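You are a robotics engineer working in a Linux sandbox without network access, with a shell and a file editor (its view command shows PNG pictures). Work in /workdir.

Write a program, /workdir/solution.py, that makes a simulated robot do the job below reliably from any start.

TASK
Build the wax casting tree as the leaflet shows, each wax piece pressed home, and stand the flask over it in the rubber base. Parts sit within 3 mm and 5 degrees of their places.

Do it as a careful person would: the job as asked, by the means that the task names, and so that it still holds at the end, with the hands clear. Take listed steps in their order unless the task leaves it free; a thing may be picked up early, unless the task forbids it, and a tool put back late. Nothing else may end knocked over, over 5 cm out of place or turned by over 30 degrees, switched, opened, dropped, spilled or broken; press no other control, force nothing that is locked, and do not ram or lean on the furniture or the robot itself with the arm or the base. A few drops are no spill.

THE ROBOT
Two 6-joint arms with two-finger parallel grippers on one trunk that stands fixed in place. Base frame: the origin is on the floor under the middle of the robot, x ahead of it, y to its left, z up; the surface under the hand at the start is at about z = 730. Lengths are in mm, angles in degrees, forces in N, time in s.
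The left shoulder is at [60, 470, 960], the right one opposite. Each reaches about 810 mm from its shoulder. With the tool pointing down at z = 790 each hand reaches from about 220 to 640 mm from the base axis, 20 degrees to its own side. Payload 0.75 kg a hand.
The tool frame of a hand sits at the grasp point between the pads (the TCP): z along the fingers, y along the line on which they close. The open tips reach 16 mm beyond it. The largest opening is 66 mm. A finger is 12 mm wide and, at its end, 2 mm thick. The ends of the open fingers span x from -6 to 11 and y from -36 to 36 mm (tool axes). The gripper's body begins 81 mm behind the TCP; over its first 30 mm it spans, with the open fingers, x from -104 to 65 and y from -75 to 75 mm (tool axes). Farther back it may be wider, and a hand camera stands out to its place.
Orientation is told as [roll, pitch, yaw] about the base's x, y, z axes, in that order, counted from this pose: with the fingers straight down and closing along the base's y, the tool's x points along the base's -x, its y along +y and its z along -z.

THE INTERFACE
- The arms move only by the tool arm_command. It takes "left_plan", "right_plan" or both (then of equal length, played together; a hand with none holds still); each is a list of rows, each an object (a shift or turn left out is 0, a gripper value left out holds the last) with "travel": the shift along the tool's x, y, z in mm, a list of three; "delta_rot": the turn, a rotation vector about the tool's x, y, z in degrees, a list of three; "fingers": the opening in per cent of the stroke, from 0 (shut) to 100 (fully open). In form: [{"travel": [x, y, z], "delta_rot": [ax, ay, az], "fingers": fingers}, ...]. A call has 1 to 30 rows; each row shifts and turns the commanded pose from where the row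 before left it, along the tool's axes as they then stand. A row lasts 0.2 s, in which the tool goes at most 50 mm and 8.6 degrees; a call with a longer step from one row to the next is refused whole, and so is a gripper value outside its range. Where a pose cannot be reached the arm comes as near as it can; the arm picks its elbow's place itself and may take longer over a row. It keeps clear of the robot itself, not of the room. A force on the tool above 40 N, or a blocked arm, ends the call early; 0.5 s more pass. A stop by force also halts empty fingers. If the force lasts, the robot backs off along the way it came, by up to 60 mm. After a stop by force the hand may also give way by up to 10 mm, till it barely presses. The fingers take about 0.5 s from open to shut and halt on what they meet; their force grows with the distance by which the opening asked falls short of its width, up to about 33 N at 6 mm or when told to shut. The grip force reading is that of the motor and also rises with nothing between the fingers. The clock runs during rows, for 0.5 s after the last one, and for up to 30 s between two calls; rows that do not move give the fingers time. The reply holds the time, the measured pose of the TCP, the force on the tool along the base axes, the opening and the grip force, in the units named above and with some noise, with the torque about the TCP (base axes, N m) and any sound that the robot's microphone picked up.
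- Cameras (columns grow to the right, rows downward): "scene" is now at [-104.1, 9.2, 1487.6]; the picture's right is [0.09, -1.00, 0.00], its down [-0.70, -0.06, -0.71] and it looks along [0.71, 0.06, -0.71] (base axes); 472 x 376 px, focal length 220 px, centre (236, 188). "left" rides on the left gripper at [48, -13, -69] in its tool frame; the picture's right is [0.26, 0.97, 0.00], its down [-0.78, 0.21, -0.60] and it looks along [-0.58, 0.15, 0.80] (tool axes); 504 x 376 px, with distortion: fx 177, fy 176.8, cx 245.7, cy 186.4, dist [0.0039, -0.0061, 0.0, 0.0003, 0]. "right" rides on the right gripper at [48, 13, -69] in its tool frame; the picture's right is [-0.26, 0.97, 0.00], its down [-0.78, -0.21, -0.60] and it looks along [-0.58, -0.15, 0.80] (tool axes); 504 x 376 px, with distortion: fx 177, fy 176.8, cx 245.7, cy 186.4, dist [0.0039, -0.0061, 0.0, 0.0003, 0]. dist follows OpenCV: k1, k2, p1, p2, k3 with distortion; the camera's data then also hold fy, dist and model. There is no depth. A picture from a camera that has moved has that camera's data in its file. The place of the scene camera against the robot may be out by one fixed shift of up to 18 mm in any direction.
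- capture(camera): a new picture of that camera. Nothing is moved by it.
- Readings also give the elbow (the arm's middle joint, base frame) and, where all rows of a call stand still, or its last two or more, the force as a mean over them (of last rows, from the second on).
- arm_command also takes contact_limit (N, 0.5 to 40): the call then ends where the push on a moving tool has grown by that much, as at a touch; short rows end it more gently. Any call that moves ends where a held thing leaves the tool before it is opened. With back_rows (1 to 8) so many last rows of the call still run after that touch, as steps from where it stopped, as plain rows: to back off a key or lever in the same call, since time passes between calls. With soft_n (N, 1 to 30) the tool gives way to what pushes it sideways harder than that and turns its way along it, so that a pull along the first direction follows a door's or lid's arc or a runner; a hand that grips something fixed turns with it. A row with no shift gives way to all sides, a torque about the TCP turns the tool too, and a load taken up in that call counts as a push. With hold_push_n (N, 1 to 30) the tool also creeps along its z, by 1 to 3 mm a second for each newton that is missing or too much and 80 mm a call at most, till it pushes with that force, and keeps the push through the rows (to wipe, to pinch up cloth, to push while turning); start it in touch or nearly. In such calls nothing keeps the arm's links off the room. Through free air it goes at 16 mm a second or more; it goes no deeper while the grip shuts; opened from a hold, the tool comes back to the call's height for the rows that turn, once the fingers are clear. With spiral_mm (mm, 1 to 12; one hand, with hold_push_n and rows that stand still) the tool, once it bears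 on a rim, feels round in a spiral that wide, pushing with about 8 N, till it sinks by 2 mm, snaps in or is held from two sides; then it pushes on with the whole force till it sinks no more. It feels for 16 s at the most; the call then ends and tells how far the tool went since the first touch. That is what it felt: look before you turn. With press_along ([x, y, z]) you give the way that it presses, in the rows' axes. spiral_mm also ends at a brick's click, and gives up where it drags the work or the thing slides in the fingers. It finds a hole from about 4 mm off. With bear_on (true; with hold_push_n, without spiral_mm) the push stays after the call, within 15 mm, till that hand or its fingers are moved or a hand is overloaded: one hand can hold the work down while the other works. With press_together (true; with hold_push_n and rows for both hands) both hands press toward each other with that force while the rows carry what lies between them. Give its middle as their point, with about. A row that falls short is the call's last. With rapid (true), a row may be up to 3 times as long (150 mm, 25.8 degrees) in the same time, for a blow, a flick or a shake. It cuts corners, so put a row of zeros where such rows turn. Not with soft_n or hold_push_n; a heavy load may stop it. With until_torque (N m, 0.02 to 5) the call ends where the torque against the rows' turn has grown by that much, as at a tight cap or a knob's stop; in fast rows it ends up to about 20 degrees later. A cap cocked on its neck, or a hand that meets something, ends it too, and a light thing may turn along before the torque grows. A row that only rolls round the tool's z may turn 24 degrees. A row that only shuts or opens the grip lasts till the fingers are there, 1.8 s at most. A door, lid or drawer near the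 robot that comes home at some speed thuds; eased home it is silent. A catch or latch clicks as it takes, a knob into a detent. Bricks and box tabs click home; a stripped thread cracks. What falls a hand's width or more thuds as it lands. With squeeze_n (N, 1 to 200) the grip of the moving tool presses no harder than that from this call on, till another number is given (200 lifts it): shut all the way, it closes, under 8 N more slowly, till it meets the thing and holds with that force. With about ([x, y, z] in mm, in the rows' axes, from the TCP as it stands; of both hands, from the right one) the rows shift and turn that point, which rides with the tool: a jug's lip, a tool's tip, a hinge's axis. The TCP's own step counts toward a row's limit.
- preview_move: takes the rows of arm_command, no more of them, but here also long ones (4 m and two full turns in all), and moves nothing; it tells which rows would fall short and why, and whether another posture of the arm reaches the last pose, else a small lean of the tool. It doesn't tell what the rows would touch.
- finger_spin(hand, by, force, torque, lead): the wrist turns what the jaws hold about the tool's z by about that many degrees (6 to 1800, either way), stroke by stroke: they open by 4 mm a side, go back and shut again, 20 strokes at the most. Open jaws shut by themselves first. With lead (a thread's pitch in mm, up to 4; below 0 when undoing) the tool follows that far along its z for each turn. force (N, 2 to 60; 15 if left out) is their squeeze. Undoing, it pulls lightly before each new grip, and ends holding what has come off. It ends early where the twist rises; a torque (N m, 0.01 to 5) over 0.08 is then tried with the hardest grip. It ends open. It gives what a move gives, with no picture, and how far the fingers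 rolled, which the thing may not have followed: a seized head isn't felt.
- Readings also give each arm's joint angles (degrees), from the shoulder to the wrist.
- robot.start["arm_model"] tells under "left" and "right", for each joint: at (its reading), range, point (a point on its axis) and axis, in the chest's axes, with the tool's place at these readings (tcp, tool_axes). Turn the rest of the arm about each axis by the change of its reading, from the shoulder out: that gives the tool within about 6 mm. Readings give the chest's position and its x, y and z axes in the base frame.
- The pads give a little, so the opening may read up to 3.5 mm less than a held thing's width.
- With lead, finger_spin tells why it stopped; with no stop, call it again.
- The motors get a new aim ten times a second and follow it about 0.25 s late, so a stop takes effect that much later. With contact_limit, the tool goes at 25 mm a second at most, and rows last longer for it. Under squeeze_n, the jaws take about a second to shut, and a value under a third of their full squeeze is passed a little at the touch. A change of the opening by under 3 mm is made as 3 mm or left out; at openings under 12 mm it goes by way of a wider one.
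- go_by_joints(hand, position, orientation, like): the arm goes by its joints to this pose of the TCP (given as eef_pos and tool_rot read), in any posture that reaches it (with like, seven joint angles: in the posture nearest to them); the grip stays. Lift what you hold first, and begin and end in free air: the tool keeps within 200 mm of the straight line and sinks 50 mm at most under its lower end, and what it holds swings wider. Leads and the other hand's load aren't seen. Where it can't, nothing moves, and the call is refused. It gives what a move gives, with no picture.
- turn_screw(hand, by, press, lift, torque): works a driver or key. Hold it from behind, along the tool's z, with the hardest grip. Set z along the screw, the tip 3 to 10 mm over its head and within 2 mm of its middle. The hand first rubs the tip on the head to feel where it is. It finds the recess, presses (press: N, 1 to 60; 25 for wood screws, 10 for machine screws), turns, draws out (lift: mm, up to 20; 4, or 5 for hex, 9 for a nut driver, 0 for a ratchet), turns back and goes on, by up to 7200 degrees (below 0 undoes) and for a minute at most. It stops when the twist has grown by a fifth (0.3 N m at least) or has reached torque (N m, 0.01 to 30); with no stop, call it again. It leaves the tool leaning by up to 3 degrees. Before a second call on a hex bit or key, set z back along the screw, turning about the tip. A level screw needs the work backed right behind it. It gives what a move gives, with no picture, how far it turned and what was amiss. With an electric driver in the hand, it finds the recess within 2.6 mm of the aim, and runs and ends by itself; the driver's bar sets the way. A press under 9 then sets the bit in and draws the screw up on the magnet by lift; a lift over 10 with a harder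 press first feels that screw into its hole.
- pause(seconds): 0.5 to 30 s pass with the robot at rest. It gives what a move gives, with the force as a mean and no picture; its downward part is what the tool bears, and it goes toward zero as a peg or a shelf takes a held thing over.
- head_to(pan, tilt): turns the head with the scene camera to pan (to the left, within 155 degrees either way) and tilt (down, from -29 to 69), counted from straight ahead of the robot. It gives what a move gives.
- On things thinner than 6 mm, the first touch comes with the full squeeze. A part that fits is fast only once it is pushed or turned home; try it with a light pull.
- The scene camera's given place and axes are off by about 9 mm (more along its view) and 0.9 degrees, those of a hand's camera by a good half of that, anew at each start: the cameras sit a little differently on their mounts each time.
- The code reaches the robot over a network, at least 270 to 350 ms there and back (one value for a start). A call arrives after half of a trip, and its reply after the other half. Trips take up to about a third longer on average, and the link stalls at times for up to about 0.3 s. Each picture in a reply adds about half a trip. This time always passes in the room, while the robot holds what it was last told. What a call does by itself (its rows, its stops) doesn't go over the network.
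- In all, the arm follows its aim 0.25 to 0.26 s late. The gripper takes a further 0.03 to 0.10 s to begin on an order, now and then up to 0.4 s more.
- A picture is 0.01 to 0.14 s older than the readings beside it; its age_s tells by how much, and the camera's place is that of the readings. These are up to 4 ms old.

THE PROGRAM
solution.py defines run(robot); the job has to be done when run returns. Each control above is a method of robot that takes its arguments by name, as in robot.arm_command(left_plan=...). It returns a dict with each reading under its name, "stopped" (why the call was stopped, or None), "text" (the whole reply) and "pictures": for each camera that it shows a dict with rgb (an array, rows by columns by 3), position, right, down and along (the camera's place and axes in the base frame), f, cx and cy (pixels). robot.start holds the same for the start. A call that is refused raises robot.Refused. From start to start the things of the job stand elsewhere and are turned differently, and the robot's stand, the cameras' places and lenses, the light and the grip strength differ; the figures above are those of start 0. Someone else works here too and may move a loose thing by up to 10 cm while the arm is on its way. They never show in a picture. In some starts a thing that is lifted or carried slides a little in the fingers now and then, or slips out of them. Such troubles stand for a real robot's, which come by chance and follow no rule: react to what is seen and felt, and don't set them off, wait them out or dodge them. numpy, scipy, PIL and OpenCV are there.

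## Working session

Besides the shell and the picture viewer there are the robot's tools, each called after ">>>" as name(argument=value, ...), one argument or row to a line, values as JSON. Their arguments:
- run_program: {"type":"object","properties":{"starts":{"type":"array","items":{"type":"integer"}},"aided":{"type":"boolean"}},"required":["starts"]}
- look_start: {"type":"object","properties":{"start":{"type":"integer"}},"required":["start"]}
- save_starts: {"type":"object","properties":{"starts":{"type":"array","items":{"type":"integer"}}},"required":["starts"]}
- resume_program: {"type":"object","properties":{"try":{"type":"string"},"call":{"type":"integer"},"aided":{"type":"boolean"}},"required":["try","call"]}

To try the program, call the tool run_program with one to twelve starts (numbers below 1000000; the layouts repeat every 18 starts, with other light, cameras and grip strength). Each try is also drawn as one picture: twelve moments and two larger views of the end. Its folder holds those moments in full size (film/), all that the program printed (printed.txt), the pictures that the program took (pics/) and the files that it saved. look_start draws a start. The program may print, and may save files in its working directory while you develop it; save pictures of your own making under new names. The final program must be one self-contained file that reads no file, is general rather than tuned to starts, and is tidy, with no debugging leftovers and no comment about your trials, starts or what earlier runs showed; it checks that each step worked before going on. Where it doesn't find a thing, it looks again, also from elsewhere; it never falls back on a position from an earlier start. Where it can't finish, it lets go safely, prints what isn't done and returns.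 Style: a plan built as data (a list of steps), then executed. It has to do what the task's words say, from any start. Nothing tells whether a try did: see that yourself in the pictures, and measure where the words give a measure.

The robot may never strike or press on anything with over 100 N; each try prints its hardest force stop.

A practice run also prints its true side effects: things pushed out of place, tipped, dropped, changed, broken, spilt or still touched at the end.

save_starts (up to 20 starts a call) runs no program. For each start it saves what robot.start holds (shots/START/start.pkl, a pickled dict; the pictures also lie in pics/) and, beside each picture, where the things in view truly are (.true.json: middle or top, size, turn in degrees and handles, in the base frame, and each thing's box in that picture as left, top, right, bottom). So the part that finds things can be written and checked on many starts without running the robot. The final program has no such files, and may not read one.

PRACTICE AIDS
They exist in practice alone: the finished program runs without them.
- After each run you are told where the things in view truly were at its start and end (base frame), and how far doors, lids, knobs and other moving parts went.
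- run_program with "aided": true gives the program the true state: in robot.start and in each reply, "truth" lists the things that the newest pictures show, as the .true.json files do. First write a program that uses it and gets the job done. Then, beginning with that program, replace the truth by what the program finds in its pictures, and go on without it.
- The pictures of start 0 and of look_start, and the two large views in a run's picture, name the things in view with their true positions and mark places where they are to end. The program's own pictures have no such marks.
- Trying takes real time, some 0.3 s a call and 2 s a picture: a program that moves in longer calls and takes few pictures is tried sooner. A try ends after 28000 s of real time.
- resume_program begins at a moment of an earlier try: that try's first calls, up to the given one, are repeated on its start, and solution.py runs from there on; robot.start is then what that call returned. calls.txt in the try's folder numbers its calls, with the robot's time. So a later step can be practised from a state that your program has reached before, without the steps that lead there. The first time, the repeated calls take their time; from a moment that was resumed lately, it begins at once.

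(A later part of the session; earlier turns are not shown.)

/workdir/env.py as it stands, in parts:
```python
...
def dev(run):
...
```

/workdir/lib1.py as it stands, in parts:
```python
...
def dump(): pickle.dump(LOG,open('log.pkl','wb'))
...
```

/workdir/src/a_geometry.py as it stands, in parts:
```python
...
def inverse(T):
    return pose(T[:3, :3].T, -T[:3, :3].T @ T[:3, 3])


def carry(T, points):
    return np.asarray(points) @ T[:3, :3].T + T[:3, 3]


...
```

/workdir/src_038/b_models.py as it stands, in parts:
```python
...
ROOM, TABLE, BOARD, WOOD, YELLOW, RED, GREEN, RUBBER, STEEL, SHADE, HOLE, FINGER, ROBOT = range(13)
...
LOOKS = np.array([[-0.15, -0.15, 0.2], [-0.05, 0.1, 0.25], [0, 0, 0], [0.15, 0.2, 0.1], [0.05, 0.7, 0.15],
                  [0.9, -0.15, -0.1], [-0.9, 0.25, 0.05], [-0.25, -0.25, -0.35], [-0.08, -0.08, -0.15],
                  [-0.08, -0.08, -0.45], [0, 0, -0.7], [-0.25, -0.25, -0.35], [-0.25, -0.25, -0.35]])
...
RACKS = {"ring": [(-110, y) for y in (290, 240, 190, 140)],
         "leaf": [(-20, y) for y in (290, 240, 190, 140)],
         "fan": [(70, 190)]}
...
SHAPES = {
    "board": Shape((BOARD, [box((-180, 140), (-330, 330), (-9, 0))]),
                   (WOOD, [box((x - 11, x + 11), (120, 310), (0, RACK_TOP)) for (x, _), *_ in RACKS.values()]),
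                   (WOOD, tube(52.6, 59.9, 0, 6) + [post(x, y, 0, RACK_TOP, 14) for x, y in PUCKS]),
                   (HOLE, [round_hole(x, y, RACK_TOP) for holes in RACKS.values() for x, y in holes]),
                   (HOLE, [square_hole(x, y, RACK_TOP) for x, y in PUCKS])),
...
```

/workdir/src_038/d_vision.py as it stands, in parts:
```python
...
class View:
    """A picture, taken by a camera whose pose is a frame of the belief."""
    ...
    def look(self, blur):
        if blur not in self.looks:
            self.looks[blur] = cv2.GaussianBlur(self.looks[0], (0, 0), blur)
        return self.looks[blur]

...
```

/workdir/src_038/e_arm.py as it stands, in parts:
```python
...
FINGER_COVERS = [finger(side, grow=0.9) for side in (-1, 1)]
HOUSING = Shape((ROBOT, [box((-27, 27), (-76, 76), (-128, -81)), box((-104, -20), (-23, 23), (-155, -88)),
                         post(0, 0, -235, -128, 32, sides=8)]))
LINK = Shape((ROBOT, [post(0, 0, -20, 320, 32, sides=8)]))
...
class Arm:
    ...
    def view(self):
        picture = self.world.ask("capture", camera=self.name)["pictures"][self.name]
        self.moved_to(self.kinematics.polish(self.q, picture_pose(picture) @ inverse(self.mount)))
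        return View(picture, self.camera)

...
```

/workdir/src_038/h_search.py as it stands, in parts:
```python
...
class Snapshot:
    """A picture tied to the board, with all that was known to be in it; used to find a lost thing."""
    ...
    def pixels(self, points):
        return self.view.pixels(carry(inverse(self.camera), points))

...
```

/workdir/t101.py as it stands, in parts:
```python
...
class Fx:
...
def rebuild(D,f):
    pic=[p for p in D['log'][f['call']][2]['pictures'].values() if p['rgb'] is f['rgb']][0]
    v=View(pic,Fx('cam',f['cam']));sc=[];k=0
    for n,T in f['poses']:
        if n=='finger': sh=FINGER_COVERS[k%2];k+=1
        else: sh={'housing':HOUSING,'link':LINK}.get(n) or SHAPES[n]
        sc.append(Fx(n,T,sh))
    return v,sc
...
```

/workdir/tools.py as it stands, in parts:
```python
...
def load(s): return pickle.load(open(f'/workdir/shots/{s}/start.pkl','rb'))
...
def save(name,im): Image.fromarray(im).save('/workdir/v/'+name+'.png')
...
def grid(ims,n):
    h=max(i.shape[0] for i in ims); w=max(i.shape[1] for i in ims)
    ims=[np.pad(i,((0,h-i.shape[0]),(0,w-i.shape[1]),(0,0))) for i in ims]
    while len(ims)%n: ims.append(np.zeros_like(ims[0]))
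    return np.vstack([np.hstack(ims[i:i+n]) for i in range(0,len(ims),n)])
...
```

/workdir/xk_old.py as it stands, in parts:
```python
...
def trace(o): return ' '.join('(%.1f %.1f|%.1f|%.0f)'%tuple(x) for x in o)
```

View /workdir/runs/039_start62/film.png

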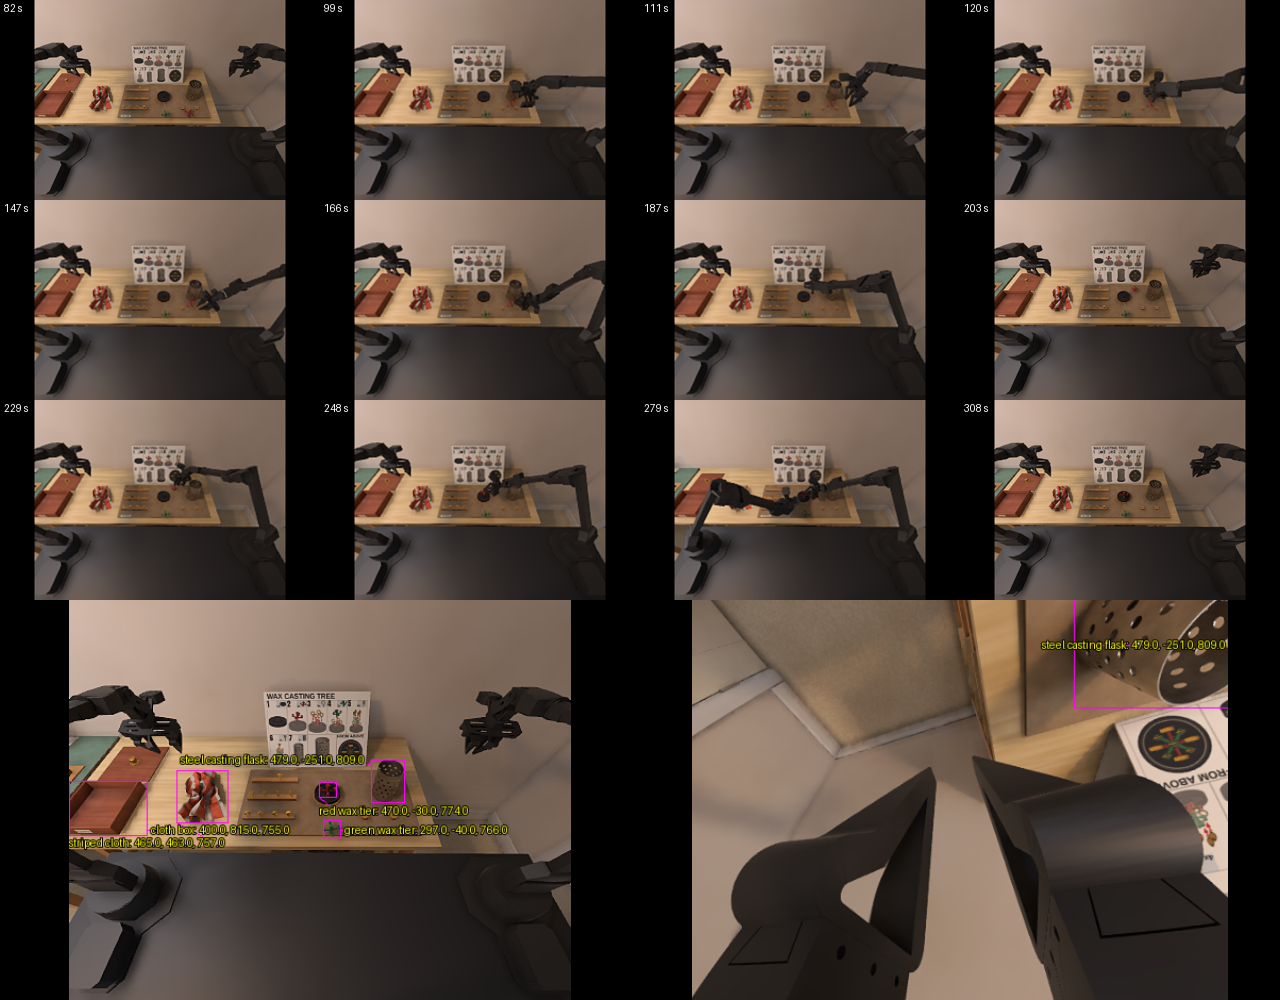

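```bash
cd /workdir && sed -n 1,177p src/d_vision.py
```

```text
# -------------------------------------------------------------------------------------- vision

HEAD_HEIGHT = 1350.0


def first_hits(bodies, poses, eye, rays):
    """Distance, material and normal of the first surface along each ray."""
    distance, material, normal = np.full(len(rays), 1e9), np.full(len(rays), ROOM), np.zeros_like(rays)
    for body, T in zip(bodies, poses):
        offset, radius = carry(T, body.shape.middle) - eye, body.shape.radius
        near = np.flatnonzero(offset @ offset - (rays @ offset) ** 2 < radius ** 2)
        if len(near):
            far, stuff, facing = body.shape.cast(carry(inverse(T), eye), rays[near] @ T[:3, :3])
            closer = far < distance[near]
            i = near[closer]
            distance[i], material[i], normal[i] = far[closer], stuff[closer], facing[closer] @ T[:3, :3].T
    return distance, material, normal


class Outline:
    """The visible edge points of one body, in its own frame, with the change of look across each."""

    def __init__(self, body, points, normals, contrast):
        self.body, self.points, self.normals, self.contrast = body, points, normals, contrast


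class View:
    """A picture, taken by a camera whose pose is a frame of the belief."""

    def __init__(self, picture, camera):
        self.camera, self.rgb = camera, picture["rgb"]
        self.focal = np.array([picture["f"], picture.get("fy", picture["f"])])
        self.centre = np.array([picture["cx"], picture["cy"]])
        self.distortion = np.array(picture.get("dist", np.zeros(5)), float)
        self.size = np.array(self.rgb.shape[1::-1])
        self.colour = cv2.GaussianBlur(self.rgb.astype(np.float32), (0, 0), 0.6)
        r, g, b = np.log(self.colour + 8).transpose(2, 0, 1)
        glare = np.maximum(self.colour[..., 1] - self.colour[..., 2] - 60, 0) / 100  # overexposed yellow is pale
        self.looks = {0: np.dstack([r - g, g - b + glare, (r + g) * 0.175])}
        self.noise = max(1.5, np.median(np.linalg.norm(self.colour[:, 2:] - self.colour[:, :-2], axis=2)) / 2)

    def pixels(self, points):
        """Projects points given in the camera's frame."""
        x, y = np.moveaxis(points[..., :2] / np.maximum(points[..., 2:], 1e-3), -1, 0)
        k1, k2, p1, p2, k3 = self.distortion
        r = np.minimum(x * x + y * y, 4)
        g = 1 + r * (k1 + r * (k2 + r * k3))
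        bent = [x * g + 2 * p1 * x * y + p2 * (r + 2 * x * x), y * g + 2 * p2 * x * y + p1 * (r + 2 * y * y)]
        return np.stack(bent, -1) * self.focal + self.centre

    def project(self, points):
        return self.pixels(carry(inverse(self.camera.world()), points))

    def rays(self, pixels):
        plain = (np.reshape(pixels, (-1, 1, 2)) - self.centre) / self.focal
        plain = cv2.undistortPoints(plain, np.eye(3), self.distortion)[:, 0]
        return unit(np.c_[plain, np.ones(len(plain))]) @ self.camera.world()[:3, :3].T

    def inside(self, pixels, margin=4):
        return ((pixels >= margin) & (pixels < self.size - margin)).all(-1)

    def look(self, blur):
        if blur not in self.looks:
            self.looks[blur] = cv2.GaussianBlur(self.looks[0], (0, 0), blur)
        return self.looks[blur]

    @staticmethod
    def at(image, pixels):
        """The image's values at an array of pixels of any shape."""
        count, depth = pixels.size // 2, image.shape[2:]
        rows = np.zeros((count // 500 + 1, 500, 2), np.float32)
        rows.reshape(-1, 2)[:count] = pixels.reshape(-1, 2)
        values = cv2.remap(image, rows, None, cv2.INTER_LINEAR, borderMode=cv2.BORDER_REPLICATE)
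        return values.reshape(-1, *depth)[:count].reshape(*pixels.shape[:-1], *depth)

    def outlines(self, wanted, scene, x=None):
        camera = self.camera.world(x)
        eye, poses, found = camera[:3, 3], [body.world(x) for body in scene], []
        for body in wanted:
            T = body.world(x)
            step = 1.5 if body.shape.radius < 50 else 3.5
            points, normals, inner = body.shape.outline(carry(inverse(T), eye), step / self.focal[0])
            seen = carry(inverse(camera) @ T, points)
            keep = (seen[:, 2] > 15) & self.inside(self.pixels(seen))
            found.append((points[keep], normals[keep], inner[keep], T))
        sight = np.vstack([carry(T, points) - eye for points, _, _, T in found])
        side = np.vstack([normals @ T[:3, :3].T for _, normals, _, T in found]) / self.focal[0]
        inner = np.concatenate([item[2] for item in found])
        far, rays = np.linalg.norm(sight, axis=1), unit(sight)
        hits = first_hits(scene, poses, eye, unit(np.vstack([rays, rays - side, rays + 1.5 * side])))
        distance, material, normal = (a.reshape(3, len(rays), *a.shape[1:]) for a in hits)
        crease = np.isin(inner, (WOOD, BOARD, RUBBER)) & ((normal[1] * normal[2]).sum(1) < 0.5)
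        visible = (distance[0] > far - 0.3) & (material[1] == inner) & ((material[2] != inner) | crease)
        visible &= (distance[2] > far * 0.95 - 3) & (material[2] != ROBOT) & ~np.isin(inner, (ROBOT, SHADE))
        visible &= (inner != BOARD) | (eye[2] > HEAD_HEIGHT)  # close up, its edge is mixed up with shadows
        visible &= (inner != HOLE) | ((normal[1] * rays).sum(1) < -0.45)
        contrast = LOOKS[inner] - LOOKS[material[2]]
        contrast[np.linalg.norm(contrast, axis=1) < 0.22] = 0
        cuts = np.cumsum([len(item[0]) for item in found])[:-1]
        return [Outline(body, points[ok], normals[ok], change[ok]) for body, (points, normals, _, _), ok, change
                in zip(wanted, found, np.split(visible, cuts), np.split(contrast, cuts)) if ok.sum() >= 8]

    def linearize(self, outline, T):
        """Pixels, outward directions and pixel shifts per twist of an outline at pose T in the camera."""
        seen = carry(T, outline.points)
        pixels = self.pixels(seen)
        slopes = np.stack([self.pixels(seen + 0.01 * axis) - pixels for axis in T[:3, :3].T], -1) / 0.01
        along = np.cross(outline.normals, unit(seen) @ T[:3, :3])
        across = unit(np.einsum("nij,nj->ni", slopes, along))[:, ::-1] * [1, -1]
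        across *= np.sign(np.einsum("ni,nij,nj->n", across, slopes, outline.normals))[:, None]
        return pixels, across, np.concatenate([slopes, np.cross(outline.points[:, None], slopes)], -1)

    def agreement(self, pixels, across, contrast, blur):
        """How well the picture changes across edge points as their materials lead one to expect."""
        image, step = self.look(blur), across * max(1.3, 1.2 * blur)
        change = self.at(image, pixels - step) - self.at(image, pixels + step)
        return (change * contrast).sum(-1) / np.maximum((contrast ** 2).sum(-1), 0.05) ** 0.75

    def edges(self, pixels, across, contrast, reach):
        """The distance from each point to the nearest fitting edge, and that edge's worth."""
        steps = np.arange(-np.ceil(reach) - 1, np.ceil(reach) + 1.1, 0.5)
        line, along = pixels[:, None] + across[:, None] * steps[:, None], across[:, None, ::-1] * [0.7, -0.7]
        profile = sum(self.at(self.colour, line + k * along) for k in (-1, 0, 1)) / 3
        slope = np.linalg.norm(profile[:, 2:] - profile[:, :-2], axis=2)
        before, peak, after = slope[:, :-2], slope[:, 1:-1], slope[:, 2:]
        fitting = np.clip(self.agreement(line[:, 2:-2], across[:, None], contrast[:, None], 0) / 0.2, 0, 1)
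        fitting[~contrast.any(1)] = 0.5
        worth = fitting * np.clip(peak / self.noise / 3 - 0.2, 0, 1) * (peak >= before) * (peak > after)
        rank = worth * np.sqrt(peak) * np.exp(-0.5 * (steps[2:-2] / reach) ** 2)
        best = np.arange(len(pixels)), rank.argmax(1)
        bend = np.minimum(before - 2 * peak + after, -1e-6)[best]
        return steps[2:-2][best[1]] + np.clip(0.25 * (before - after)[best] / bend, -0.5, 0.5), worth[best]

    def scan(self, frame, bodies, scene, poses):
        """How well the picture shows the bodies, for each of several poses of the frame they stand on."""
        outlines = self.outlines(bodies, scene)
        if not outlines:
            return np.zeros(len(poses))
        local = [inverse(frame.world()) @ outline.body.world() for outline in outlines]
        points = np.vstack([carry(T, outline.points) for outline, T in zip(outlines, local)])
        normals = np.vstack([outline.normals @ T[:3, :3].T for outline, T in zip(outlines, local)])
        contrast, scores = np.vstack([outline.contrast for outline in outlines]), []
        points, normals, contrast = points[::2], normals[::2], contrast[::2]
        for batch in np.array_split(poses, len(poses) // 1000 + 1):
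            pixels, beside = (self.project(p @ batch[:, :3, :3].transpose(0, 2, 1) + batch[:, None, :3, 3])
                              for p in (points, points + normals))
            fitting = self.agreement(pixels, unit(beside - pixels), contrast, 1)
            scores.append((np.clip(fitting * 2.5, -0.3, 1) * self.inside(pixels, 0)).mean(1))
        return np.concatenate(scores)

    def search(self, outlines, gains, rng):
        """A coarse search among the likely states for the one that puts the outlines on edges."""
        rows = []
        for outline, gain in zip(outlines, gains):
            pixels, across, shifts = self.linearize(outline, inverse(self.camera.world()) @ outline.body.world())
            usable = np.flatnonzero(outline.contrast.any(1))
            pick = usable[::1 + len(usable) // int(4 * np.sqrt(len(usable)) + 1)]
            rows.append((pixels[pick], across[pick], outline.contrast[pick], shifts[pick] @ gain))
        pixels, across, contrast, shifts = map(np.concatenate, zip(*rows))
        if len(pixels) < 8:
            return np.zeros(shifts.shape[2])
        flat = shifts.reshape(-1, shifts.shape[2])
        power, axes = np.linalg.eigh(flat.T @ flat / len(pixels))
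        size, axes = np.sqrt(power[power > 0.1]), axes[:, power > 0.1]
        if size.max(initial=0) < 1:
            return np.zeros(shifts.shape[2])
        shifts = (flat @ axes).T.astype(np.float32)
        states = rng.standard_normal((1500, len(size))) * 1.3
        for blur in [b for b in (6, 4, 4, 3, 2, 2) if b < size.max()] + [1, 1, 0, 0]:
            states[0] = 0
            moved = pixels + (states @ shifts).reshape(len(states), -1, 2)
            score = (np.clip(self.agreement(moved, across, contrast, blur) * 2.5, -0.3, 1) * self.inside(moved, 0))
            best = states[np.argsort((states ** 2).sum(1) - score.mean(1) * 150)[:25]]
            jitter = rng.standard_normal((500, len(size))) * np.minimum(0.6, max(blur, 0.7) * 0.6 / size)
            states = np.vstack([best[:1], best, best[rng.integers(25, size=500)] + jitter * rng.random((500, 1))])
        return axes @ best[0]
```

```bash
cd /workdir && grep -h "inspect\|DROP\|TROUBLE\|PICK" runs/036_start64/trace.txt | cut -c1-170 | head -70; cat t112.py | cut -c1-250; cat t101.py | cut -c1-250
```

```text
[18 49s]  inspect flask [  32. -285.   70.] True [  30.5 -286.6   -0.2   -0.3   -0.7 -152.8] world [ 499.5 -266.5  809. ] sup 0.62/222
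[24 68s]  inspect green [-92.  15.  13.] True [-108.8   14.1    0.    -0.4   -0.2   40. ] world [360.6  33.3 766.1] sup 0.66/372
[37 115s]  inspect red [-195. -148.   13.] True [-189.7 -152.8   -7.5  -42.9  -12.4  116.5] world [ 265.3 -130.3  750.2] sup 0.86/224
[37 115s] PICK right red at [-189.7 -152.8   -7.5] tilt 35 askew 0 to [ 0.  0. 13.]    cpu 20
[70 190s] PICK left ring at [-110.   290.2    5.1] tilt 42 askew 0 to [  0.  -27.   20.2]    cpu 25
[83 231s]   DROP at [-56. 246.  54.]
[86 240s]   TROUBLE the ring is not where it was
[93 262s]  inspect ring [ 70. 265.   7.] False [ 57.7 284.6   9.6  25.  122.5 -74.7] world [533.  286.5 743.3] sup 0.26/60
[101 290s]  inspect ring [ 65. 222.   7.] False [ 51.9 219.5  30.9 173.8  -3.7  35.9] world [528.5 236.4 754.1] sup 0.01/97
[109 324s]  inspect ring [-72. 248.   7.] True [-58.  248.7   0.6  -3.4 -89.8   0.2] world [393.6 267.9 740.5] sup 0.61/142
[109 324s] PICK left ring at [-109.9  240.2    5.1] tilt 42 askew 0 to [  0.  -27.   20.2]    cpu 37
[124 363s]   DROP at [  6.  10. 110.]
[127 370s]   TROUBLE the ring is not where it was
[134 393s]  inspect ring [ 70. 265.   7.] False [ 63.7 251.2  -2.8 -56.4   0.3   1.5] world [533.2 284.2 746.8] sup 0.01/96
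[140 413s]  inspect ring [ 68. 220.   7.] False [  63.7  206.1   -1.9   10.7  -61.1 -160. ] world [530.1 235.8 751.1] sup 0.01/112
[148 443s]  inspect ring [-102. -230.    7.] False [ -89.9 -233.7  -17.4   61.9    7.8 -123. ] world [ 365.7 -222.   734.2] sup 0.00/0
[154 461s]  inspect ring [-108. -125.    7.] False [ -96.9 -124.9  -27.3   22.   -30.7   15.6] world [ 362.9 -113.8  726.8] sup 0.00/0
[161 483s]  inspect ring [52. 68.  7.] True [  75.8   58.1    3.2 -116.9   30.4  125.1] world [527.4  81.7 743.5] sup 0.53/185
[161 483s] PICK left ring at [-58.9 248.5   1.4] tilt 70 askew 0 to [-110.  290.    5.] relay EDGE LOW cpu 56
[180 539s]   TROUBLE the ring sits askew in the fingers
[184 547s]   TROUBLE the ring sits askew in the fingers
[198 600s]  inspect ring [ 70. 272.   7.] False [ 58.5 285.1  12.4 121.  -17.7  31.6] world [532.8 287.8 742.9] sup 0.03/59
[206 629s]  inspect ring [ 65. 222.   7.] False [ 63.6 198.9   0.8 -73.  -19.7 -16.7] world [531.2 233.9 744.7] sup 0.30/134
[214 657s]  inspect ring [-20. 218.   7.] False [-10.3 225.9   5.3 -37.9  26.8 127.9] world [453.4 253.1 759.1] sup 0.43/42
[222 687s]  inspect ring [ 68. 310.   7.] False [ 69.1 296.7   2.5  37.6 137.9 -29.9] world [546.4 305.4 728.2] sup 0.00/0
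[229 710s]  inspect ring [-108.   75.    7.] False [-122.5   65.8    6.7 -118.9  -18.1  -97.8] world [361.8  92.5 743.6] sup 0.43/181
[236 735s]  inspect ring [ 70. 120.   7.] False [ 36.2 105.6  53.1  45.5 144.5   0.6] world [513.2 120.8 776.6] sup 0.00/140
[243 759s]  inspect ring [-110.  122.    7.] False [-98.8  93.4   3.1 -28.   39.1  99.8] world [370.3 123.6 756. ] sup 0.00/58
[250 783s]  inspect ring [-20. 122.   7.] True [  -7.9  158.9   45.3  -36.4 -158.8   60.6] world [456.7 165.8 771.2] sup 0.63/87
[250 783s] PICK left ring at [-109.8  190.     4.8] tilt 42 askew 0 to [  0.  -27.   20.2]    cpu 85
[286 865s] PICK left ring at [-109.8  140.2    4.7] tilt 42 askew 0 to [27.   0.  20.2]    cpu 94
[300 898s]   DROP at [25.  2. 64.]
[302 902s]   TROUBLE the ring is not where it was
[310 936s]  inspect ring [ 70. 268.   7.] False [ 61.9 253.3   2.2  -9.7 118.5 113.4] world [533.5 288.6 741. ] sup 0.00/0
[318 964s]  inspect ring [ 68. 222.   7.] False [ 64.6 201.9  -1.6 -30.4  81.6 145.8] world [529.9 234.6 746.3] sup 0.03/101
[326 990s]  inspect ring [-108.   78.    7.] True [-124.3   67.9    9.9 -125.3  -19.2  -99.1] world [360.5  93.2 745.7] sup 0.61/171
[326 990s] PICK left ring at [-124.3   67.9    9.9] tilt 66 askew 0 to [-110.  290.    5.] relay EDGE LOW cpu 110
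[336 1017s]   TROUBLE the left hand has come down on something
[345 1046s]  inspect ring [ 70. 268.   7.] False [ 59.8 252.3   4.4  10.2 117.8 124. ] world [532.8 287.3 744.6] sup 0.00/66
[352 1068s]  inspect ring [ 68. 222.   7.] False [  53.2  203.3    9.4    7.7  -57.1 -166.3] world [520.7 231.6 762.8] sup 0.03/194
[359 1093s]  inspect ring [-108.   78.    7.] True [-121.6   66.4    6.2  -17.9   98.7   26.3] world [362.8  92.9 742.9] sup 0.58/167
[359 1093s] PICK left ring at [76.  57.9  3.5] tilt 66 askew 0 to [-110.  290.    5.] relay EDGE LOW cpu 128
[376 1148s]   TROUBLE the ring sits askew in the fingers
[380 1156s]   TROUBLE the ring sits askew in the fingers
[394 1212s]  inspect ring [ 70. 265.   7.] False [ 73.9 258.6 -18.6 -44.4 -22.4  -6.9] world [538.2 288.5 732.3] sup 0.00/0
[400 1233s]  inspect ring [ 68. 222.   7.] False [ 59.6 200.4   6.1 -16.3 100.  134.7] world [528.4 235.  750.4] sup 0.36/130
[408 1258s]  inspect ring [ 52. -60.   7.] True [ 39.9 -84.2   6.6 -49.6  84.3  40.1] world [517.7 -51.7 744.2] sup 0.62/185
[408 1258s] PICK left ring at [-121.8   66.2    5.1] tilt 54 askew 0 to [-110.  140.    5.] relay EDGE LOW cpu 148
[413 1280s]   TROUBLE the ring is not where it was
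[422 1312s]  inspect ring [-108.   82.    7.] False [-125.4   82.3    8.2 -134.2   21.8 -117.4] world [361.   97.6 745.1] sup 0.36/171
[430 1342s]  inspect ring [ 65. 272.   7.] False [ 60.5 251.    5.3 -90.  -13.9 -23.1] world [532.1 286.2 744.4] sup 0.34/92
[438 1371s]  inspect ring [ 65. 220.   7.] False [ 67.3 204.4  -5.9 -30.4  70.4 161.8] world [531.3 234.6 744.7] sup 0.01/120
[446 1406s]  inspect ring [-110.  120.    7.] False [-119.8  111.9   25.2  126.5  -36.1   60.3] world [358.4 117.5 755.7] sup 0.32/126
[456 1440s]  inspect ring [-15. 218.   7.] False [-28.4 244.5  20.9 108.1  -5.6  31.3] world [446.9 245.9 755.3] sup 0.03/114
[464 1474s]  inspect ring [-20. 120.   7.] True [-16.8 142.7   8.5  -5.   -1.9 160.3] world [451.2 160.1 765.8] sup 0.67/49
[464 1474s] PICK left ring at [-16.8 142.7   8.5] tilt 42 askew 0 to [27.   0.  20.2]    cpu 169
[476 1508s]   TROUBLE the ring is not where it was
[483 1535s]  inspect ring [-108.   82.    7.] False [-126.4   77.9    1.6  -61.5   63.   -64.4] world [360.1  97.4 743.6] sup 0.31/102
[490 1563s]  inspect ring [-110. -128.    7.] False [-112.9 -144.2    9.8  -24.   151.1   15.7] world [ 362.1 -121.4  733.4] sup 0.00/0
[499 1604s]  inspect ring [-110. -232.    7.] False [-115.3 -246.9    8.4 -161.6    3.6  -44.9] world [ 361.2 -225.2  732.9] sup 0.00/0
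[506 1628s]  inspect ring [ 65. 270.   7.] False [ 58.4 287.4  10.4  24.2 121.  -96.9] world [530.2 287.3 746.3] sup 0.06/126
[514 1654s]  inspect ring [ 68. 225.   7.] False [ 62.5 200.7   0.3 -20.8  90.3 139.8] world [530.3 234.7 746.7] sup 0.07/127
[523 1688s]  inspect ring [-110.  120.    7.] False [-120.3   98.1   30.5    8.4  132.8  -42.3] world [359.  106.6 759.3] sup 0.41/113
[530 1713s]  inspect ring [ 70. 302.   7.] False [ 78.2 263.  -32.  -35.3  48.4  87.3] world [549.4 294.9 717.9] sup 0.00/0
[542 1754s]  inspect ring [-108.   82.    7.] False [-126.1   80.     7.4 -124.3   26.4 -109. ] world [360.5  97.6 744.6] sup 0.32/172
[550 1783s]  inspect ring [ 65. 220.   7.] False [  47.4  202.8   23.3 -135.    15.6  -36.8] world [526.1 230.3 751. ] sup 0.09/111
[557 1809s]  inspect ring [-20. 262.   7.] False [-32.5 253.2  34.1 -31.4 133.5  55. ] world [443.2 284.3 763.2] sup 0.33/114
[564 1836s]  inspect ring [-110.  122.    7.] False [-93.4  77.5   8.2 -11.5 -59.  -19.6] world [361.  101.6 757. ] sup 0.42/105
[571 1862s]  inspect ring [ 62. 175.   7.] False [  79.3  191.2   10.1    1.1  -13.4 -178.5] world [548.4 211.4 767.3] sup 0.42/96
[578 1888s]  inspect ring [ 68. 270.   7.] False [ 56.9 284.7  15.2  16.5 140.4 -70.3] world [530.9 287.8 744.9] sup 0.34/64
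from t101 import *
ims=[];pl=[]
for run,call,ring in (('036_start64',87,[-58,248.7,3]),('036_start57',176,[-52,128,3]),('035_start56',266,None),('035_start70',16,None)):
    D=dev(run);f=[f for f in D['fits'] if f['rgb'].shape[1]<480 and f['call']>=call][0];v,sc=rebuild(D,f)
    B=[b for b in sc if b.name=='board'][0].T;px=box(range(0,472),range(0,376)).astype(np.float32);R=v.rays(px);d,m,n=first_hits(sc,[b.T for b in sc],f['cam'][:3,3],R)
    L=v.at(v.look(0),px);t=np.median(L[m==BOARD],0);L=L-t
    for mat,nm in((WOOD,'wood'),(YELLOW,'yellow'),(BOARD,'board'),(TABLE,'table')):
        x=L[m==mat];print(run,nm,len(x),'mean',x.mean(0),'gb pct',np.percentile(x[:,1],[10,50,90,99]),'gb-1.3rg',np.percentile(x[:,1]-1.3*x[:,0],[10,50,90,99]))
    c=v.project(carry(B,[-20,180,0])).astype(int);sl=np.s_[c[1]-35:c[1]+35,c[0]-55:c[0]+55]
    K=v.look(0)-t;g=lambda a:np.dstack([np.clip(a*400+40,0,255).astype(np.uint8)]*3)
    ims+=[cv2.resize(x[sl],None,fx=4,fy=4,interpolation=0) for x in(f['rgb'],g(K[...,1]),g(K[...,1]-1.3*K[...,0]))]
save('a',grid(ims,3))
# stats of look change across yellow / red / green edges, from recorded fits
from env import *
class Fx:
    def __init__(s,name,T,shape=None): s.name=name;s.T=T;s.shape=shape
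    def world(s,x=None): return s.T
def rebuild(D,f):
    pic=[p for p in D['log'][f['call']][2]['pictures'].values() if p['rgb'] is f['rgb']][0]
    v=View(pic,Fx('cam',f['cam']));sc=[];k=0
    for n,T in f['poses']:
        if n=='finger': sh=FINGER_COVERS[k%2];k+=1
        else: sh={'housing':HOUSING,'link':LINK}.get(n) or SHAPES[n]
        sc.append(Fx(n,T,sh))
    return v,sc
if __name__=='__main__':
  out=[]
  for run in sorted(glob.glob('runs/035_*')):
    D=dev(run.split('/')[1]);seen=set()
    for f in D['fits'][::-1]:
        if not f['ok'] or f['call']<20 or f['call'] in seen or f['rgb'].shape[1]<480: continue
        seen.add(f['call'])
        v,sc=rebuild(D,f)
        W=[b for b in sc if b.name in('leaf','ring','fan','red','green') and np.linalg.norm(b.T[:3,3]-f['cam'][:3,3])<200]
        if not W: continue
        for o in v.outlines(W,sc):
            P,m,_=v.linearize(o,inverse(f['cam'])@o.body.T)
            ch=v.at(v.look(0),P-1.3*m)-v.at(v.look(0),P+1.3*m)
            out.append((run[-2:],f['call'],o.body.name,o.contrast.astype(np.float32),ch.astype(np.float32)))
    print(run,len(out),flush=True)
  pickle.dump(out,open('chg.pkl','wb'))
```

```bash
cd /workdir && export OMP_NUM_THREADS=1 OPENBLAS_NUM_THREADS=1 && cat dev.py | cut -c1-260; cat > t115.py <<'EOF'
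# collect the inspections of recorded runs: snapshots (picture + scene), place, name, nearest true things
from t101 import *
import re
def shot(D,f,name):
    v,sc=rebuild(D,f);B=[b for b in sc if b.name=='board'][0].T
    return dict(pic={k:x for k,x in [p for p in D['log'][f['call']][2]['pictures'].values() if p['rgb'] is f['rgb']][0].items()},cam=f['cam'],poses=f['poses'],B=B,truth=D['log'][f['call']][2].get('truth'))
out=[]
for run in sys.argv[2:]:
  for p in sorted(glob.glob('runs/'+run+'*')):
    r=p.split('/')[1];D=dev(r);prev=0
    for l in open(p+'/trace.txt'):
        m=re.match(r'\[(\d+) .*inspect (\w+) \[(.*?)\] (\w+)',l)
        if not m: continue
        c=int(m[1]);name=m[2]
        if name=='flask': continue
        fs={}
        for f in D['fits']:
            if prev<f['call']<=c and f['call'] not in fs and any(n=='board' for n,_ in f['poses']): fs[f['call']]=f
        prev=c;fs=list(fs.values())
        if len(fs)<2: continue
        out.append(dict(run=r,call=c,name=name,place=np.array(m[3].split(),float),ok=m[4]=='True',line=l.strip(),shots=[shot(D,f,name) for f in fs[-3:]]))
    print(r,len(out),flush=True)
pickle.dump(out,open(sys.argv[1],'wb'))
EOF
python3 t115.py insp_y.pkl 036_ 037_ 038_; python3 t115.py insp_t.pkl 035_; ls -la insp_*
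```

```text
# ---- development wrapper (never part of the final program)
import pickle as _pk, traceback as _tb, time as _tm
np.set_printoptions(suppress=True,precision=2,linewidth=160)
DEV={'log':[],'fits':[],'note':''}
class _Tap:
    def __init__(s,r): s._r=r;s.start=r.start;s.Refused=r.Refused;DEV['log'].append(('start',{},r.start))
    def __getattr__(s,n):
        def f(**k):
            o=getattr(s._r,n)(**k);DEV['log'].append((n,k,o));DEV['t']=o.get('time_s',DEV.get('t',0))
            if o.get('truth'): DEV['truth']=o['truth']
            if n=='arm_command':
                ex=[l for l in o['text'].split('\n') if l and not l.startswith(('left_','right_','time','chest','head','right joints allow','left joints allow','stops so'))]
                if ex or o['stopped']: print('  ! call',len(DEV['log'])-1,o['stopped'],ex)
            return o
        return f
_fit=View.fit
def _fit2(s,wanted,scene,rng,needed=()):
    t=_tm.process_time();ok=_fit(s,wanted,scene,rng,needed);t=_tm.process_time()-t
    pts=[]
    for o in s.outlines(wanted,scene):
        P,m,_=s.linearize(o,inverse(s.camera.world())@o.body.world());e,w=s.edges(P,m,o.contrast,1.5);pts.append((o.body.name,P.astype(np.float32),(w*(np.abs(e)<1)).astype(np.float16)))
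    call=max([i for i,l in enumerate(DEV['log']) if any(p['rgb'] is s.rgb for p in l[2].get('pictures',{}).values())],default=-1)
    DEV['fits'].append(dict(call=call,rgb=s.rgb,ok=ok,pts=pts,note=DEV['note'],t=t,sur=getattr(s,'surprise',0),cam=s.camera.world(),sup=[(b.name,round(float(b.support),2),int(b.samples)) for b in wanted if b.samples],poses=[(b.name,b.world()) for b in scene]))
    return ok
View.fit=_fit2
_run=run
def run(robot):
    try: _run(_Tap(robot))
    except Exception: print(_tb.format_exc()[-1500:])
    rgb=[];ids={}
    class P(_pk.Pickler):
        def persistent_id(s,o):
            if isinstance(o,np.ndarray) and o.dtype==np.uint8 and o.ndim==3:
                if id(o) not in ids: ids[id(o)]=len(rgb);rgb.append(o)
                return ids[id(o)]
    with open('dev.pkl','wb') as f: P(f).dump({k:DEV[k] for k in ('log','fits')})
    for i in range(0,len(rgb),60): np.savez('rgb_%d.npz'%(i//60),*rgb[i:i+60])
036_start57 23
036_start62 33
036_start64 82
036_start66 94
035_start43 2
035_start45 4
035_start56 16
035_start57 18
035_start59 20
035_start62 22
035_start64 24
035_start66 26
035_start68 28
035_start69 30
035_start70 32
035_start71 34
-rw-r--r-- 1 agent agent 57539325 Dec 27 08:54 insp_t.pklTraceback (most recent call last):
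  File "/workdir/t115.py", line 10, in <module>
    r=p.split('/')[1];D=dev(r);prev=0
                        ~~~^^^
  File "/workdir/env.py", line 6, in dev
    path=(glob.glob(f'/workdir/runs/{run}/dev.pkl') or glob.glob(f'/workdir/runs/{run}*/dev.pkl'))[0];Z={};C={}
         ~~~~~~~~~~~~~~~~~~~~~~~~~~~~~~~~~~~~~~~~~~~~~~~~~~~~~~~~~~~~~~~~~~~~~~~~~~~~~~~~~~~~~~~~~^^^
IndexError: list index out of range
```

```bash
cd /workdir && export OMP_NUM_THREADS=1 OPENBLAS_NUM_THREADS=1 && python3 t115.py insp_y.pkl 036_ >/dev/null; cat > t116.py <<'EOF'
from t101 import *
def snap(s,name=None):
    v=View(s['pic'],Fx('cam',s['cam']));sc=[];k=0
    for n,T in s['poses']:
        if n=='finger': sh=FINGER_COVERS[k%2];k+=1
        else: sh={'housing':HOUSING,'link':LINK}.get(n) or SHAPES[n]
        sc.append(Fx(n,T,sh))
    class Wd:
        board=Fx('board',s['B'])
        def scene(self): return sc
    lost=sc[-1] if name and sc[-1].name==name else None
    return Snapshot(Wd(),v,lost)
if __name__=='__main__':
  I=pickle.load(open('insp_y.pkl','rb'));ims=[]
  for i,e in enumerate(I):
    if e['name'] not in RACKS: continue
    B=e['shots'][-1]['B'];tr=[(t['name'] if 'name' in t else t.get('thing'),t) for s in e['shots'] for t in (s['truth'] or [])]
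    if i==5: print(tr[:2])
    near=[(np.linalg.norm(carry(inverse(B),t['middle'])[:2]-e['place'][:2]),n,carry(inverse(B),t['middle'])) for n,t in tr if 'beeswax' in n and 'middle' in t]
    d=min(near,key=lambda x:x[0]) if near else None
    print(i,e['run'][-2:],e['call'],e['name'],e['place'],e['ok'],d and (round(d[0]),d[1][8:],d[2].round(0)))
EOF
python3 t116.py 2>&1 | cut -c1-400 | awk 'NR<3 || 1' | head -90
```

```text
2 57 93 ring [-120.  218.    7.] False None
3 57 102 ring [-88. 290.   7.] True None
4 57 182 ring [-120.  215.    7.] False None
[('steel casting flask', {'name': 'steel casting flask', 'centre': [494.0, -247.0, 809.0], 'size': [89.0, 89.0, 140.0], 'yaw': -80.0, 'tilt': 0, 'foot_top_z': [739.0, 879.0]}), ('red wax tier', {'name': 'red wax tier', 'centre': [420.0, -79.0, 774.0], 'size': [64.0, 64.0, 46.0], 'yaw': -180.0, 'tilt': 0, 'foot_top_z': [752.0, 797.0]})]
5 57 189 ring [-108. -128.    7.] False None
6 57 197 ring [-108. -230.    7.] False None
7 57 208 ring [-55. 128.   7.] True None
8 57 249 ring [-120.  160.    7.] True None
9 57 257 ring [-30. 162.   7.] True None
10 57 279 ring [-120.  182.    7.] False None
11 57 287 ring [-52. 130.   7.] True None
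12 57 293 ring [-120.  182.    7.] False None
13 57 301 ring [-110. -128.    7.] False None
14 57 310 ring [-120.  135.    7.] False None
15 57 318 ring [-105. -232.    7.] False None
16 57 328 ring [-50. 125.   7.] True None
17 57 408 ring [-120.  178.    7.] True None
18 57 414 ring [-120.  160.    7.] False None
19 57 421 ring [-108. -128.    7.] False None
20 57 429 ring [-38.  78.   7.] True None
21 57 448 ring [-120.  178.    7.] False None
22 57 455 ring [-38.  90.   7.] True None
35 64 93 ring [ 70. 265.   7.] False None
36 64 101 ring [ 65. 222.   7.] False None
37 64 109 ring [-72. 248.   7.] True None
38 64 134 ring [ 70. 265.   7.] False None
39 64 140 ring [ 68. 220.   7.] False None
40 64 148 ring [-102. -230.    7.] False None
41 64 154 ring [-108. -125.    7.] False None
42 64 161 ring [52. 68.  7.] True None
43 64 198 ring [ 70. 272.   7.] False None
44 64 206 ring [ 65. 222.   7.] False None
45 64 214 ring [-20. 218.   7.] False None
46 64 222 ring [ 68. 310.   7.] False None
47 64 229 ring [-108.   75.    7.] False None
48 64 236 ring [ 70. 120.   7.] False None
49 64 243 ring [-110.  122.    7.] False None
50 64 250 ring [-20. 122.   7.] True None
51 64 310 ring [ 70. 268.   7.] False None
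52 64 318 ring [ 68. 222.   7.] False None
53 64 326 ring [-108.   78.    7.] True None
54 64 345 ring [ 70. 268.   7.] False None
55 64 352 ring [ 68. 222.   7.] False None
56 64 359 ring [-108.   78.    7.] True None
57 64 394 ring [ 70. 265.   7.] False None
58 64 400 ring [ 68. 222.   7.] False None
59 64 408 ring [ 52. -60.   7.] True None
60 64 422 ring [-108.   82.    7.] False None
61 64 430 ring [ 65. 272.   7.] False None
62 64 438 ring [ 65. 220.   7.] False None
63 64 446 ring [-110.  120.    7.] False None
64 64 456 ring [-15. 218.   7.] False None
65 64 464 ring [-20. 120.   7.] True None
66 64 483 ring [-108.   82.    7.] False None
67 64 490 ring [-110. -128.    7.] False None
68 64 499 ring [-110. -232.    7.] False None
69 64 506 ring [ 65. 270.   7.] False None
70 64 514 ring [ 68. 225.   7.] False None
71 64 523 ring [-110.  120.    7.] False None
72 64 530 ring [ 70. 302.   7.] False None
73 64 542 ring [-108.   82.    7.] False None
74 64 550 ring [ 65. 220.   7.] False None
75 64 557 ring [-20. 262.   7.] False None
76 64 564 ring [-110.  122.    7.] False None
77 64 571 ring [ 62. 175.   7.] False None
78 64 578 ring [ 68. 270.   7.] False None
79 64 585 ring [ 70. 122.   7.] False None
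80 64 592 ring [-112. -145.    7.] False None
81 64 599 ring [-20. 122.   7.] False None
```

```bash
cd /workdir && export OMP_NUM_THREADS=1 OPENBLAS_NUM_THREADS=1 && cat > t117.py <<'EOF'
from t116 import *
I=pickle.load(open('insp_y.pkl','rb'));ims=[]
for i,e in enumerate(I):
    if e['name'] in RACKS and i>81: print(i,e['line'][:150])
for i in map(int,sys.argv[1:]):
    e=I[i]
    for s in e['shots'][-2:]:
        S=snap(s,e['name']);c=S.pixels(e['place'][None])[0].astype(int);c=np.clip(c,45,S.view.size-45);sl=np.s_[c[1]-45:c[1]+45,c[0]-45:c[0]+45]
        K=S.view.look(0)-S.tint;col=LOOKS[YELLOW,:2];al=K[...,:2]@col/(col@col);pe=np.abs(K[...,0]*col[1]-K[...,1]*col[0])/(col@col)
        g=lambda a:np.dstack([(np.clip((a-.3)/.3,0,1)*255).astype(np.uint8)]*3)
        ims+=[cv2.resize(x[sl],None,fx=2.2,fy=2.2,interpolation=0) for x in(s['pic']['rgb'],g(al),g(al-1.2*pe))]
save('a',grid(ims,6))
EOF
python3 t117.py 7 20 35 37 47 60 6 50
```

```text
(no output)
```

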